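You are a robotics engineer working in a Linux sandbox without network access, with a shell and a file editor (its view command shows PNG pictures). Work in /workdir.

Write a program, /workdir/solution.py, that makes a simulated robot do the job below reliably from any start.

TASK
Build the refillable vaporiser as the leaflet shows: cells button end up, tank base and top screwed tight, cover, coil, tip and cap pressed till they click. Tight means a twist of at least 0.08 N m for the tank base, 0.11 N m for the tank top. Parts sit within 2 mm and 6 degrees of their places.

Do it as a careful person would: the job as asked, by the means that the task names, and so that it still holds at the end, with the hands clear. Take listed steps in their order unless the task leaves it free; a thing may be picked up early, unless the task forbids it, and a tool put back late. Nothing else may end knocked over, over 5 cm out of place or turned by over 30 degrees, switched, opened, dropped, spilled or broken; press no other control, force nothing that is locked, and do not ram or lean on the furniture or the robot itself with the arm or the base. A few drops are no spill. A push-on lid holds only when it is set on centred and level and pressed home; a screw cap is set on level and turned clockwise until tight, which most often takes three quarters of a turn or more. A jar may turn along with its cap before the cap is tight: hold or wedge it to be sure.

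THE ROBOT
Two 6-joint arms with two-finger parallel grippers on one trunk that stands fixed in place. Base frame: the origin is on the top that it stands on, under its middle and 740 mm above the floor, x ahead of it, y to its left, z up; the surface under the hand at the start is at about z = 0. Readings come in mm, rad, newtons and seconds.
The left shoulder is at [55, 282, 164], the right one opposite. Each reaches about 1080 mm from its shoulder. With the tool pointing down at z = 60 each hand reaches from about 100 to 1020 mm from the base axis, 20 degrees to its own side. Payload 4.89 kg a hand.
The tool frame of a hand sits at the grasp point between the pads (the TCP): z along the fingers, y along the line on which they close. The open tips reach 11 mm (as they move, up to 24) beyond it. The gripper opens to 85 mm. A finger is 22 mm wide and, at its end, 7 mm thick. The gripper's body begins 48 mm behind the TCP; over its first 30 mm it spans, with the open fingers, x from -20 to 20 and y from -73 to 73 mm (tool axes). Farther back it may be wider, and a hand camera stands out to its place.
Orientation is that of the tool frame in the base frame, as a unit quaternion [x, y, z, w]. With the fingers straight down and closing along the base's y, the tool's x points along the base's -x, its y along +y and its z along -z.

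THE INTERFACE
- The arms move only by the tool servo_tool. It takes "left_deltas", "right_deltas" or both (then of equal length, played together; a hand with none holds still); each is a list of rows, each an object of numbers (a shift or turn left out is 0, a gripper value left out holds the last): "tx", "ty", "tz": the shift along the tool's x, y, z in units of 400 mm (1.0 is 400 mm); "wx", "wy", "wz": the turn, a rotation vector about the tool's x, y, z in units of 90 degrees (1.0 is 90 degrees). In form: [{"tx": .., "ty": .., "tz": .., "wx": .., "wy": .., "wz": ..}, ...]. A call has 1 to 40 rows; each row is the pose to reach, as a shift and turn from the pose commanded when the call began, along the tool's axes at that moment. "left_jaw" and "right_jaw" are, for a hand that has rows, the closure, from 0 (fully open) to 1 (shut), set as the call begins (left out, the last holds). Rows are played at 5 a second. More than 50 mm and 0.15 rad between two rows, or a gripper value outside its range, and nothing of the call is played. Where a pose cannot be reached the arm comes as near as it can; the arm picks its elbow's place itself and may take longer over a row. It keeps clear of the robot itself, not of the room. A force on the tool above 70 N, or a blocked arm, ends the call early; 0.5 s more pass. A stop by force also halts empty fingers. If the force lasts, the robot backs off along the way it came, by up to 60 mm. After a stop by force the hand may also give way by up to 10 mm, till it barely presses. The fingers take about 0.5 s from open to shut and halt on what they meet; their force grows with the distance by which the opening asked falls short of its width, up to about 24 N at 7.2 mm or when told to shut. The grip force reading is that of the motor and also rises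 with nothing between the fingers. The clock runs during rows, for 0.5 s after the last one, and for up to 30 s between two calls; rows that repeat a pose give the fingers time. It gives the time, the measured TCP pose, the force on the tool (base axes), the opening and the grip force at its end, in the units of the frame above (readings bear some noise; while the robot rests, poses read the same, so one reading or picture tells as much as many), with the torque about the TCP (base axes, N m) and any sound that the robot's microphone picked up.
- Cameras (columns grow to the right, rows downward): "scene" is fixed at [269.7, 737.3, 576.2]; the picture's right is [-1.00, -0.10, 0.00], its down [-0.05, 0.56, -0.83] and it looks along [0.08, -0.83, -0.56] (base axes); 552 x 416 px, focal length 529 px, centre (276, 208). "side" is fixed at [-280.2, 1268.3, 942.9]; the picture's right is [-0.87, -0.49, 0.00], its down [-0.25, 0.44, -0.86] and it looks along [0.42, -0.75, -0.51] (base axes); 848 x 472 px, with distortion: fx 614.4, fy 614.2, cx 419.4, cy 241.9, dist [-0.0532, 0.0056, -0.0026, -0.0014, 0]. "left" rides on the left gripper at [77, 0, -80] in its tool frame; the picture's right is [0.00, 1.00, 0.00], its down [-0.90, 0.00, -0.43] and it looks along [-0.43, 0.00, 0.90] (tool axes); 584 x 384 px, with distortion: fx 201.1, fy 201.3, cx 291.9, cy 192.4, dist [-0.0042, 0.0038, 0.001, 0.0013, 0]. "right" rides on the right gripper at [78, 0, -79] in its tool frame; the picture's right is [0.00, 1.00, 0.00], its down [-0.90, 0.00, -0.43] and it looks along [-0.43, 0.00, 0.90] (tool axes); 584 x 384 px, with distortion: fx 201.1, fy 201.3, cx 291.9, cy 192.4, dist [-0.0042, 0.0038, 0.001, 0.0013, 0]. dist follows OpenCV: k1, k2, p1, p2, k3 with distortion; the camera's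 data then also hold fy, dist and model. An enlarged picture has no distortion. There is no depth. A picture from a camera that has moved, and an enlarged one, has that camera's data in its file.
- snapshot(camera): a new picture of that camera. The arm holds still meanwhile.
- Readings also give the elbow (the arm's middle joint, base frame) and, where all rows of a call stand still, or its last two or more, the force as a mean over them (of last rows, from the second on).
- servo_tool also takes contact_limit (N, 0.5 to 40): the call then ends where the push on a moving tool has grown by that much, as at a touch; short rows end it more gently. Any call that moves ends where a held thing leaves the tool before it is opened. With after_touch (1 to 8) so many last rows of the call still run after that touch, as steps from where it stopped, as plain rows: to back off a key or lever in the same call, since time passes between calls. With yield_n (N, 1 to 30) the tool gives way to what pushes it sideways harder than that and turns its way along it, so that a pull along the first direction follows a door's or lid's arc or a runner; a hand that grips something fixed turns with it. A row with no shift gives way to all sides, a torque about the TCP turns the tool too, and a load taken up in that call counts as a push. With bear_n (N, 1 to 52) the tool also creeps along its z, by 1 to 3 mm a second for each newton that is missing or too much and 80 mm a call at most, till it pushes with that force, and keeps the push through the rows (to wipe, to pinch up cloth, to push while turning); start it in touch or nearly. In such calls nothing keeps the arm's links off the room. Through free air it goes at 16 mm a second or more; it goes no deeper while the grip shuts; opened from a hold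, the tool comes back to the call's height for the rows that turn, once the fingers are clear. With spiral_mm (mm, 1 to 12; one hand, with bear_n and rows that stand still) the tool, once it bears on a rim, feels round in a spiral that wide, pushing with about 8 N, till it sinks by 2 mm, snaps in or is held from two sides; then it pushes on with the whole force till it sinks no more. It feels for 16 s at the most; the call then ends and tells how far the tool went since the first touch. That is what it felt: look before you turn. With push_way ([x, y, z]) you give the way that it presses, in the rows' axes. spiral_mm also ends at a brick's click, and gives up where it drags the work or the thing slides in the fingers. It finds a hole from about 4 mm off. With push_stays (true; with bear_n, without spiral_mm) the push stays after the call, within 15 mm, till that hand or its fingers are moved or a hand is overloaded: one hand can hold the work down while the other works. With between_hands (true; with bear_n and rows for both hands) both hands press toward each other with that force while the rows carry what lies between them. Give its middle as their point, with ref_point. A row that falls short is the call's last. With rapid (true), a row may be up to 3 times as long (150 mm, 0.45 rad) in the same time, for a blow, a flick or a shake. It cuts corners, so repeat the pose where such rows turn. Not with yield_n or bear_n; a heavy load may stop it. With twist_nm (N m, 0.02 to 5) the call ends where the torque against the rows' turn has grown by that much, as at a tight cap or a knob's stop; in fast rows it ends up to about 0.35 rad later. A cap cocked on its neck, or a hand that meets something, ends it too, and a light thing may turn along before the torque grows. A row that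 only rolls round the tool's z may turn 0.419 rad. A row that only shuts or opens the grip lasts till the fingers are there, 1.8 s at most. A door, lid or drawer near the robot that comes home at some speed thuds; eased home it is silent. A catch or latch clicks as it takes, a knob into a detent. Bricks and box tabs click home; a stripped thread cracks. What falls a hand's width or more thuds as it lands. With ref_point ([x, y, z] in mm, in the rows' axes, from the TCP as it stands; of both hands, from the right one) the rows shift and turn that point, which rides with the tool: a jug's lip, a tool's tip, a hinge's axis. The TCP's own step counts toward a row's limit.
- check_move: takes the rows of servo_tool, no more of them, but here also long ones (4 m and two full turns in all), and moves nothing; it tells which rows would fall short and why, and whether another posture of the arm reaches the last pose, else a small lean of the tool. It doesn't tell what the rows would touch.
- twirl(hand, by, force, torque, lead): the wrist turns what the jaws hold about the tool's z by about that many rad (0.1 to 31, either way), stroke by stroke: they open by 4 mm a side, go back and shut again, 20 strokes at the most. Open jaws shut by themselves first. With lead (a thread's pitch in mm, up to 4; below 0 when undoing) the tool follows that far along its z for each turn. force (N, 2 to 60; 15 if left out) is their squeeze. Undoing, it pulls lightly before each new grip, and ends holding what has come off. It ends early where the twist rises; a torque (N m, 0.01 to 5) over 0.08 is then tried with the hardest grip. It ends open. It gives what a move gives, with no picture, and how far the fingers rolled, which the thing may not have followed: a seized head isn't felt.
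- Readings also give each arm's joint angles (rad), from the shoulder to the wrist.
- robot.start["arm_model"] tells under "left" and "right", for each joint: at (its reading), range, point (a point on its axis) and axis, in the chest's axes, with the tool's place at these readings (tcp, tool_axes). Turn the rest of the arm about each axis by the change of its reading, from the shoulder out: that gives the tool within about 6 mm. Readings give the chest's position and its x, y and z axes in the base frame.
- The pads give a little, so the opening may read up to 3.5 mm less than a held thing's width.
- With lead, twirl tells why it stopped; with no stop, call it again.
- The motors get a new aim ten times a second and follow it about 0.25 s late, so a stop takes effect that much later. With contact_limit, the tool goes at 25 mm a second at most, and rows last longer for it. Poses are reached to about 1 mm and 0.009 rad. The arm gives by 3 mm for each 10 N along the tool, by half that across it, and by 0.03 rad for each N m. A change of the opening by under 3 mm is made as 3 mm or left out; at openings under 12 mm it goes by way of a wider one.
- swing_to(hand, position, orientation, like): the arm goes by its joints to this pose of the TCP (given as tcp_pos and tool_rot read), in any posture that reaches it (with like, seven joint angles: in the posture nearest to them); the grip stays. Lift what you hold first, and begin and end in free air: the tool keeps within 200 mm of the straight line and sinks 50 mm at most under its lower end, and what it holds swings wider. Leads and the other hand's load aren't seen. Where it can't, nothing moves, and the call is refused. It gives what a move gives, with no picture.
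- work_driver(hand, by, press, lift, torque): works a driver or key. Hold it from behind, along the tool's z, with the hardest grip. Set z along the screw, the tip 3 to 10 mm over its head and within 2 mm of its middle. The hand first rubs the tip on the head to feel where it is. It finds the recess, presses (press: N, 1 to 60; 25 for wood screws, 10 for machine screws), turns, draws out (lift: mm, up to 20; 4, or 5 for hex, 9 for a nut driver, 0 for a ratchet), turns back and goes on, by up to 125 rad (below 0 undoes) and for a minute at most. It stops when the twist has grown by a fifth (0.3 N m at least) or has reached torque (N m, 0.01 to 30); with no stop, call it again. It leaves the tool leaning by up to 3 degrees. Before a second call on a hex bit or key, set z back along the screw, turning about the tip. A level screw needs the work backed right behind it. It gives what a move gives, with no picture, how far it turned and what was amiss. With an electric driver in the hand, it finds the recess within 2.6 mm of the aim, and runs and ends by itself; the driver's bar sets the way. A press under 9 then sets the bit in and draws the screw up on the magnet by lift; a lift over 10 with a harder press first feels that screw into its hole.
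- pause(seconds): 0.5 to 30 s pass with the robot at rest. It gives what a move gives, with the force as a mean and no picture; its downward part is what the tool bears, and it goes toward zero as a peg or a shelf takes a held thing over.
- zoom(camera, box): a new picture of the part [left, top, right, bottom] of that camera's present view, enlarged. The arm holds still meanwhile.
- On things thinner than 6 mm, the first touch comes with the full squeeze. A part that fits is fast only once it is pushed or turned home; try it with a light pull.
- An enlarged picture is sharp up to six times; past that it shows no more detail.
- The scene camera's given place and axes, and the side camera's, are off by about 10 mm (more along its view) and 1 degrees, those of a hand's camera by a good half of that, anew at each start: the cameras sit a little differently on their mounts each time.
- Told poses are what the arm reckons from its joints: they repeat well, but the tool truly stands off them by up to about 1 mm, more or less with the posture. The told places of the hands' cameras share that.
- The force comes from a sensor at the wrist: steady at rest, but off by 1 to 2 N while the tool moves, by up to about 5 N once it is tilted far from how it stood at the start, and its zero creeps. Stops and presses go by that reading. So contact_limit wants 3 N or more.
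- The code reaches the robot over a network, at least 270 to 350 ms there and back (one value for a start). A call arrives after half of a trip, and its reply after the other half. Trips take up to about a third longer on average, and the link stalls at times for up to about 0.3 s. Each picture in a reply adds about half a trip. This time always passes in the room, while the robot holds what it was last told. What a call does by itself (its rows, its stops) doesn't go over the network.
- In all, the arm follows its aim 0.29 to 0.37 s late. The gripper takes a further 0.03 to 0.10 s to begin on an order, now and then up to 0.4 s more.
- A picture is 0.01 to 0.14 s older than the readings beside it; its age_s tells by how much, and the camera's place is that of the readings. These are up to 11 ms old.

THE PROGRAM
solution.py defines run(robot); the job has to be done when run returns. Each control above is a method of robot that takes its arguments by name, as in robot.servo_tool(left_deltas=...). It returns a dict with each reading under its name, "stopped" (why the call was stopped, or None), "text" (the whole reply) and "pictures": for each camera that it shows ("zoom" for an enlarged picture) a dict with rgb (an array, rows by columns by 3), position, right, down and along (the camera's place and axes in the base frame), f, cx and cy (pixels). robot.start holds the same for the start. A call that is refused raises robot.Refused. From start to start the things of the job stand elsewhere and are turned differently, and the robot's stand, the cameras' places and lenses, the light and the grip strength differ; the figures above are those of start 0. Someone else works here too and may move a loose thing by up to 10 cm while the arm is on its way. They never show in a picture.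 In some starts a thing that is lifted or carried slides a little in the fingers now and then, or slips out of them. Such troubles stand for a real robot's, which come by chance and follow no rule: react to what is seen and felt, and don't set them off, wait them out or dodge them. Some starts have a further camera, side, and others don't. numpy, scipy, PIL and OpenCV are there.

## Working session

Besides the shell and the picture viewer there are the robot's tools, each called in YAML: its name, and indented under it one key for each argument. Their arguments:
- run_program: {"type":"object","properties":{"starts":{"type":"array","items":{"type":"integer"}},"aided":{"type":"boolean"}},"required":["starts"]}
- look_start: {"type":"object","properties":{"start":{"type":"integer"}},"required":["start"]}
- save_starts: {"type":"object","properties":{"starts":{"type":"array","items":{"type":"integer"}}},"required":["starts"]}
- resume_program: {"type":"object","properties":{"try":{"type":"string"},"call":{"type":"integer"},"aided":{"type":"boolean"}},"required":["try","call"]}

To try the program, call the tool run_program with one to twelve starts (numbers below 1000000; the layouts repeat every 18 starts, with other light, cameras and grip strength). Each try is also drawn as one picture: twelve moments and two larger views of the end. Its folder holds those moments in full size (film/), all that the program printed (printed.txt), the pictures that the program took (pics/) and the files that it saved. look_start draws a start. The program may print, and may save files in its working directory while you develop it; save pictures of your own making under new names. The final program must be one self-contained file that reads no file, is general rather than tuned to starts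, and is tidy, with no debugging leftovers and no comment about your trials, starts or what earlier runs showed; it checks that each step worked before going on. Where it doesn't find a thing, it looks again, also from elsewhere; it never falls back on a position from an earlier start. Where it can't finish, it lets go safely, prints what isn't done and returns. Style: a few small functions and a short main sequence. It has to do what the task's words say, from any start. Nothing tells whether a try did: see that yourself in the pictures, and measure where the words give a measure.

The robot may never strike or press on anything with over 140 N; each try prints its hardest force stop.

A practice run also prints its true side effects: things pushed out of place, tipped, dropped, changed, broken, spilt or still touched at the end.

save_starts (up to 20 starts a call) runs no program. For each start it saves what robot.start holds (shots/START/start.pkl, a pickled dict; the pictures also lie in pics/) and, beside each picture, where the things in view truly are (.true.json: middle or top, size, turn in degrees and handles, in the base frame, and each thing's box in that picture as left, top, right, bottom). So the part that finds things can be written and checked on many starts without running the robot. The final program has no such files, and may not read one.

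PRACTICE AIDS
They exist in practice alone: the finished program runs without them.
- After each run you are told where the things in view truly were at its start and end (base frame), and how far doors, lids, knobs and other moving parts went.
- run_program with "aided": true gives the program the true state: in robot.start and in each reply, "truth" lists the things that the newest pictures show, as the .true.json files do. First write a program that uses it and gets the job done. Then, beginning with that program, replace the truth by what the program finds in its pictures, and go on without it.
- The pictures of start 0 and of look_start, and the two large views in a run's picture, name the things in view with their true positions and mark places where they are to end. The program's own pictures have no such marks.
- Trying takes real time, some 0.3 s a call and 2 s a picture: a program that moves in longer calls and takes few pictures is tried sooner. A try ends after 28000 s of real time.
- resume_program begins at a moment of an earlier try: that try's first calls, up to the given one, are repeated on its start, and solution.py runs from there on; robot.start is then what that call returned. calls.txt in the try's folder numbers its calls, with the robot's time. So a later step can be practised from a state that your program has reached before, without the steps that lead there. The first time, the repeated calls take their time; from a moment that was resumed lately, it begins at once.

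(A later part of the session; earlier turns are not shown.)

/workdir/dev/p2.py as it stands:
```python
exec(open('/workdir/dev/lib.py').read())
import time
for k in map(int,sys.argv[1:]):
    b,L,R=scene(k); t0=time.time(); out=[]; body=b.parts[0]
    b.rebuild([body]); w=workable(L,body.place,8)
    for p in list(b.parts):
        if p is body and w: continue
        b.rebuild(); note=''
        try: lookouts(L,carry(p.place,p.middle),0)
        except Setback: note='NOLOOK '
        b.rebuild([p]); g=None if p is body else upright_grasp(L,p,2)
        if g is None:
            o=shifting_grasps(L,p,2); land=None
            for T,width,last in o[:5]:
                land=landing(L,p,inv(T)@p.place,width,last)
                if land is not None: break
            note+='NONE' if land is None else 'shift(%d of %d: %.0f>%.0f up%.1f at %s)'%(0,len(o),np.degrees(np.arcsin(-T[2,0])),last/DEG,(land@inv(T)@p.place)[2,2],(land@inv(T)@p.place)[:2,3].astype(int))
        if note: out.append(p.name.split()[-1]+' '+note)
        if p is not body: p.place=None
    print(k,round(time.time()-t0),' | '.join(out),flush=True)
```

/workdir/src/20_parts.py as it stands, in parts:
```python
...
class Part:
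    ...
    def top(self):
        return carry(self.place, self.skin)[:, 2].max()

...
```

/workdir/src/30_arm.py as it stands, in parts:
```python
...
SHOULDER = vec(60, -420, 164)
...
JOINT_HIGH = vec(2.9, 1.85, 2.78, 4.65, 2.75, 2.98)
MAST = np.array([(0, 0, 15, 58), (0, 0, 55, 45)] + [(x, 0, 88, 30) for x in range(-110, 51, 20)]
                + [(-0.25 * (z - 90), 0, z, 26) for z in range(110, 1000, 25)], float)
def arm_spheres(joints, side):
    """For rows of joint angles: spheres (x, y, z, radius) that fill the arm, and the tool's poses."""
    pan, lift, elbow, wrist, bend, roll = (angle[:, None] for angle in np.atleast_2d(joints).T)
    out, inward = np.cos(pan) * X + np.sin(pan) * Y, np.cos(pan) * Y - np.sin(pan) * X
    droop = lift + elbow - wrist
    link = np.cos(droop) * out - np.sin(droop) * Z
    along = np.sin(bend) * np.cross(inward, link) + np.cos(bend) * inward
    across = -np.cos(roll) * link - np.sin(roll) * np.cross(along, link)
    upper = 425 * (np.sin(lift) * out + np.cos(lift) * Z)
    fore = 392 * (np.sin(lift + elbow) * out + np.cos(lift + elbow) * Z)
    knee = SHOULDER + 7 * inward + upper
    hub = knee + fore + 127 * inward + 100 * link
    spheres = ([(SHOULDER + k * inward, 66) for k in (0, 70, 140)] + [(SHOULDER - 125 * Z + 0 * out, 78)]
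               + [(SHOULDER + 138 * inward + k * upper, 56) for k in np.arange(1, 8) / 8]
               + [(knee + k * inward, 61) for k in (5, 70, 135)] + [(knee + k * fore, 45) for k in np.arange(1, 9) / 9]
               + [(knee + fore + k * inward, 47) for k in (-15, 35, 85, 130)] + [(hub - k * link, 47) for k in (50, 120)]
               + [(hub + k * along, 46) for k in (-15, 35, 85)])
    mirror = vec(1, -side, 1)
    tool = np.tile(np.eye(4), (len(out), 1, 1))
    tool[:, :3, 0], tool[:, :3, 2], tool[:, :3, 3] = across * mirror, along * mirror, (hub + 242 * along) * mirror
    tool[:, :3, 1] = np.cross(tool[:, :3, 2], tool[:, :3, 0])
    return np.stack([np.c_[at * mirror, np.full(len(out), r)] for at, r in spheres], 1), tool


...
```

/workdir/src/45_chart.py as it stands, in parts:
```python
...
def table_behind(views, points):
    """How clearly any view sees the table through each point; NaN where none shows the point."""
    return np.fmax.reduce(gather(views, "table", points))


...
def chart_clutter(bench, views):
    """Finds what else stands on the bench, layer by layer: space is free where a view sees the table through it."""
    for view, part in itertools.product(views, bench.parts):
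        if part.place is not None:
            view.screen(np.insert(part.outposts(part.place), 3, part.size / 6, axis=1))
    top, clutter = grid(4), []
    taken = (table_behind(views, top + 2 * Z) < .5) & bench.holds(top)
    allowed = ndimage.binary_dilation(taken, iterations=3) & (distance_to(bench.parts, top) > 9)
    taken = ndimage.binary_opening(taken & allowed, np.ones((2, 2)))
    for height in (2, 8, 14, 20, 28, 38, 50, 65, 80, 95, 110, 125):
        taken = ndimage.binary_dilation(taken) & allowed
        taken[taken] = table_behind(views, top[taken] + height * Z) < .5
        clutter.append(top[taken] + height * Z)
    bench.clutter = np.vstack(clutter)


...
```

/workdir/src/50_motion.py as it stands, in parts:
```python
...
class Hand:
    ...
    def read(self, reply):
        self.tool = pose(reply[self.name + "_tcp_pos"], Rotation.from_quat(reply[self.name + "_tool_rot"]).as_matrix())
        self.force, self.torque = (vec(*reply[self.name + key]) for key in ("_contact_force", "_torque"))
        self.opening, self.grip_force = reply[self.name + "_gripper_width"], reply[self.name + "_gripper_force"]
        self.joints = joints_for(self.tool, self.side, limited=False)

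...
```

View /workdir/pics/m9.png

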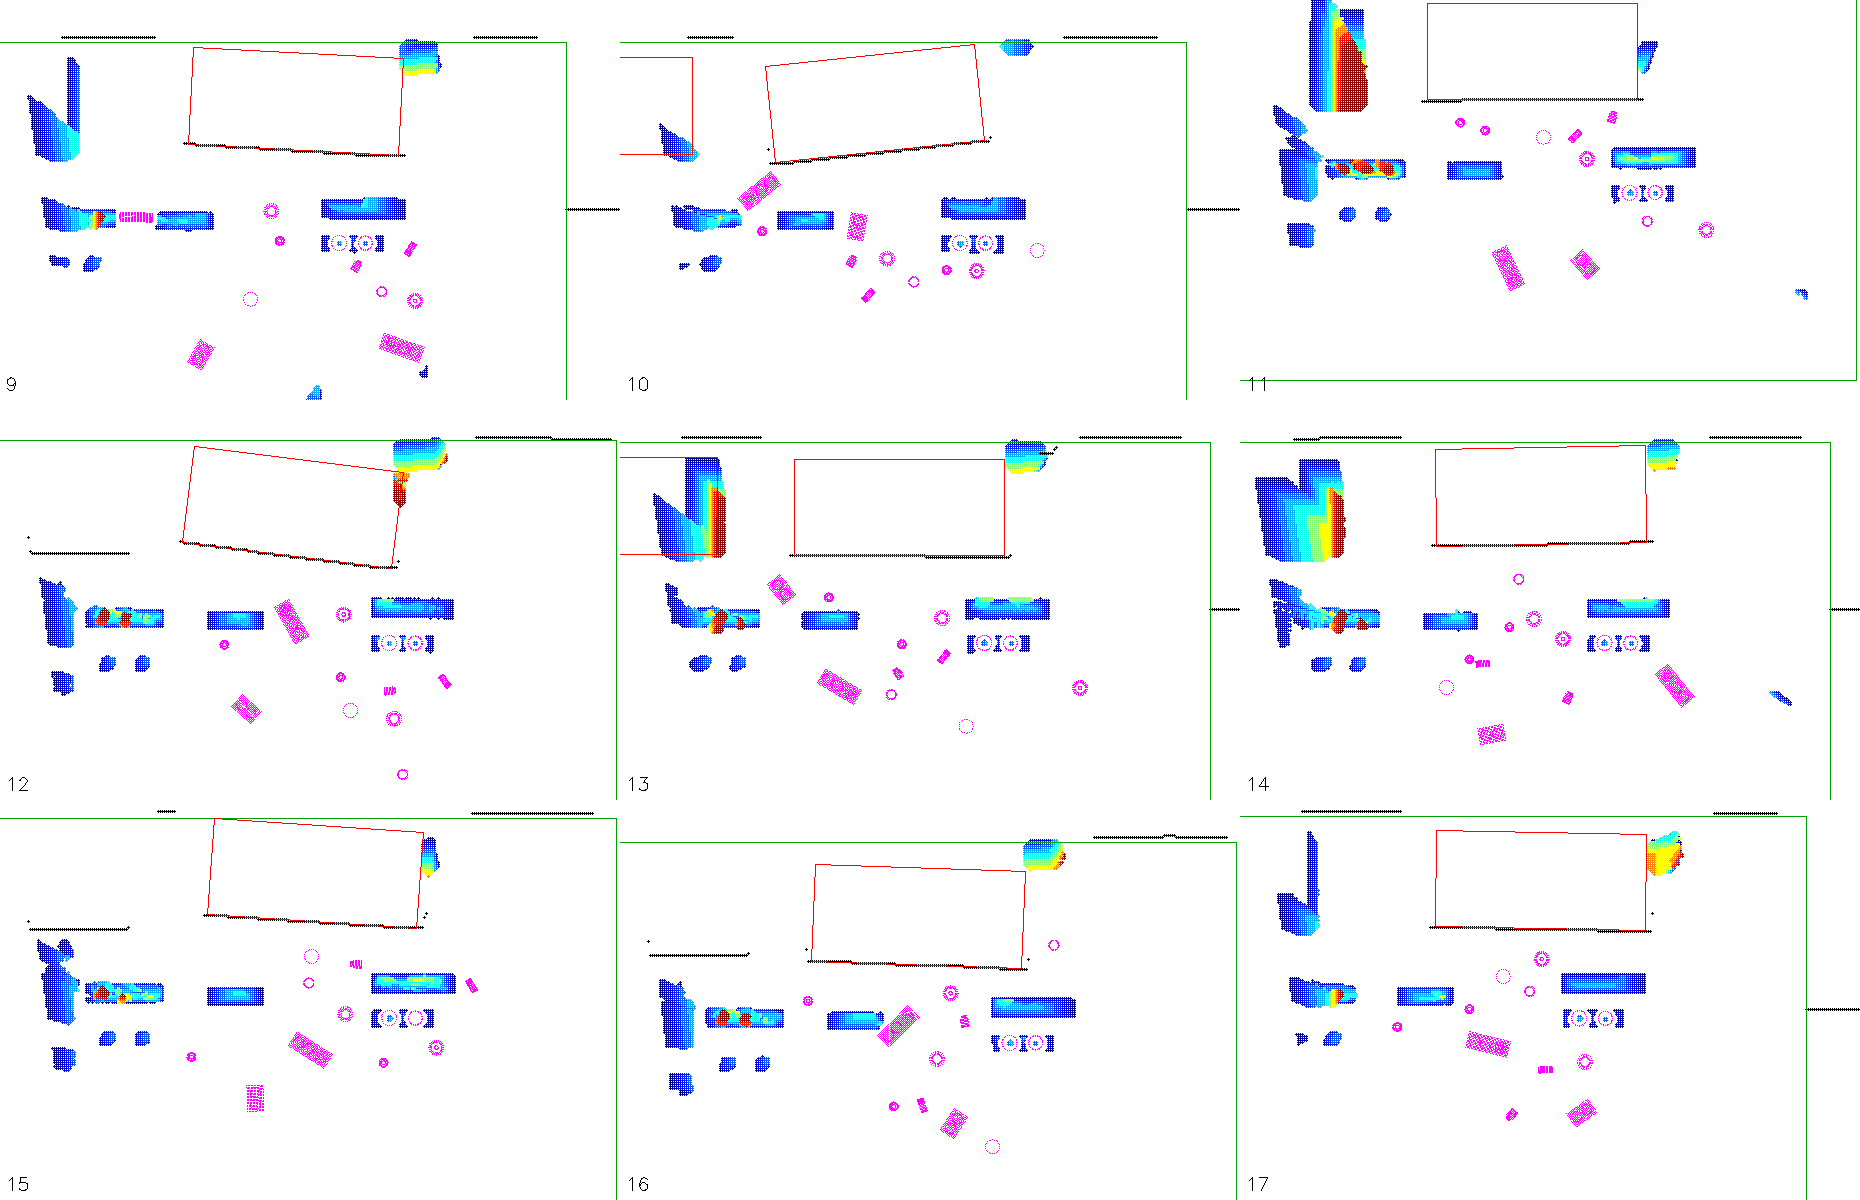

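```bash
cd /workdir; python - <<'E'
s=open('/workdir/src/45_chart.py').read()
s=s.replace("taken[taken] = table_behind(views, top[taken] + height * Z) < .5","taken[taken] = np.nan_to_num(table_behind(views, top[taken] + height * Z), nan=height < 25) < .5")
open('/workdir/src/45_chart.py','w').write(s)
s=open('/workdir/src/30_arm.py').read()
s=s.replace("MAST = np.array([(0, 0, 15, 58), (0, 0, 55, 45)] +","MAST = np.array([(0, 0, 15, 58), (0, 0, 55, 45), (60, -420, 0, 76), (60, 420, 0, 76)] +")
s=s.replace("(SHOULDER - 125 * Z + 0 * out, 78)","(SHOULDER - 90 * Z + 0 * out, 64)")
open('/workdir/src/30_arm.py','w').write(s)
E
python dev/c6.py 0 1 2 3 4 5 6 7 8 & python dev/c6.py 9 10 11 12 13 14 15 16 17; wait;  python dev/p3.py | grep -v right; python dev/p2.py 0 1 2 3 4 5 6 7 8 > /tmp/a & python dev/p2.py 9 10 11 12 13 14 15 16 17 > /tmp/b; wait; cat /tmp/a /tmp/b | sed 's/shift(0 of//g; s/ at \[[^]]*\])//g'; python -c "
import cv2,numpy as np
cv2.imwrite('/workdir/pics/m.png',cv2.resize(cv2.imread('/workdir/pics/m9.png'),None,fx=.6,fy=.6,interpolation=cv2.INTER_AREA))"
```

```text
7 coil [ 139.35 -371.11    6.  ] [ 0.87 -0.5   0.  ]
    left True 20 [(0, 0, 'mast', 150, 20), (0, 0, 'mast', 60, -55), (-3, -3, 'mast', 240, 35), (-3, -3, 'mast', 60, -40)] [(-20, -20, 'other', 240, 0)]
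2 tank top [ 573.51 -209.59    0.  ] [0. 0. 1.]
    left True 80 [(3, 3, 'bench', 202, -55), (2, 2, 'cam', 225, -55), (2, 2, 'bench', 225, -40), (2, 2, 'bench', 45, 35)] [(-15, -15, 'bench', 68, 0)]
9 body [  24.41 -203.08    0.  ] [0.33 0.94 0.  ]
    left True 13 [(30, 30, 'mast', 251, -20), (18, 18, 'mast', 431, 0), (18, 18, 'mast', 251, 0), (5, 17, 'other', 431, 20)] [(18, 18, 'mast', 431, 0)]
16 coil [121.97  -0.33   6.  ] [-0.94 -0.33  0.  ]
    left True 21 [(8, 8, 'bench', -71, -55), (5, 14, 'mast', -71, -40), (-3, -3, 'bench', 19, -40), (-3, -3, 'bench', -71, -70)] [(-11, -11, 'mast', -161, 0)]
0 5 coil  20: -55>35 up1.0 | tip  17: 35>-55 up1.0
1 7 coil  18: 20>-70 up1.0 | tip  24: 20>-70 up1.0
2 6 coil  12: 35>-55 up1.0 | top  2: -40>-40 up1.0 | tip  11: 20>-70 up1.0
3 5 coil  23: -55>35 up1.0 | tip  20: 20>-70 up1.0
4 8 cover  13: -0>0 up1.0 | coil  17: 20>-70 up1.0 | tube  40: -20>-20 up1.0 | tip  23: 20>-70 up1.0
5 5 coil  14: 35>-55 up1.0 | top  19: 20>20 up1.0 | tip  17: 20>-70 up1.0
6 6 body NONE | coil  20: 20>-70 up1.0 | tip  18: -0>0 up0.0
7 5 coil NONE | tip  19: 35>-55 up1.0
8 6 coil  6: -0>0 up0.0 | tube  10: 20>20 up1.0 | tip  21: 20>-70 up1.0
9 6 cell  2: 20>20 up0.0 | cover  7: 20>20 up1.0 | coil  20: 35>-55 up1.0 | tip  17: -0>0 up0.0
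10 5 coil  12: -0>0 up0.0 | tip  14: -0>0 up0.0
11 6 base  83: 35>-55 up-0.0 | coil  12: 0>0 up0.0 | tip  9: 20>-70 up1.0
12 7 coil  15: 20>-70 up1.0 | tip  20: 35>-55 up1.0
13 6 coil  19: -0>0 up0.0 | tube  33: 20>20 up1.0 | tip  10: 0>0 up0.0
14 6 body  7: -0>0 up1.0 | coil  24: 35>-55 up1.0 | tip  11: -0>0 up0.0
15 5 coil  12: 35>-55 up1.0 | tip  11: 0>0 up0.0
16 7 cover  4: 20>20 up1.0 | coil  5: -40>-40 up0.0 | tube  42: -20>-20 up1.0 | tip  16: 35>-55 up1.0 | cap  11: 20>20 up1.0
17 6 coil  16: 35>-55 up1.0 | tip  5: -70>20 up1.0
```

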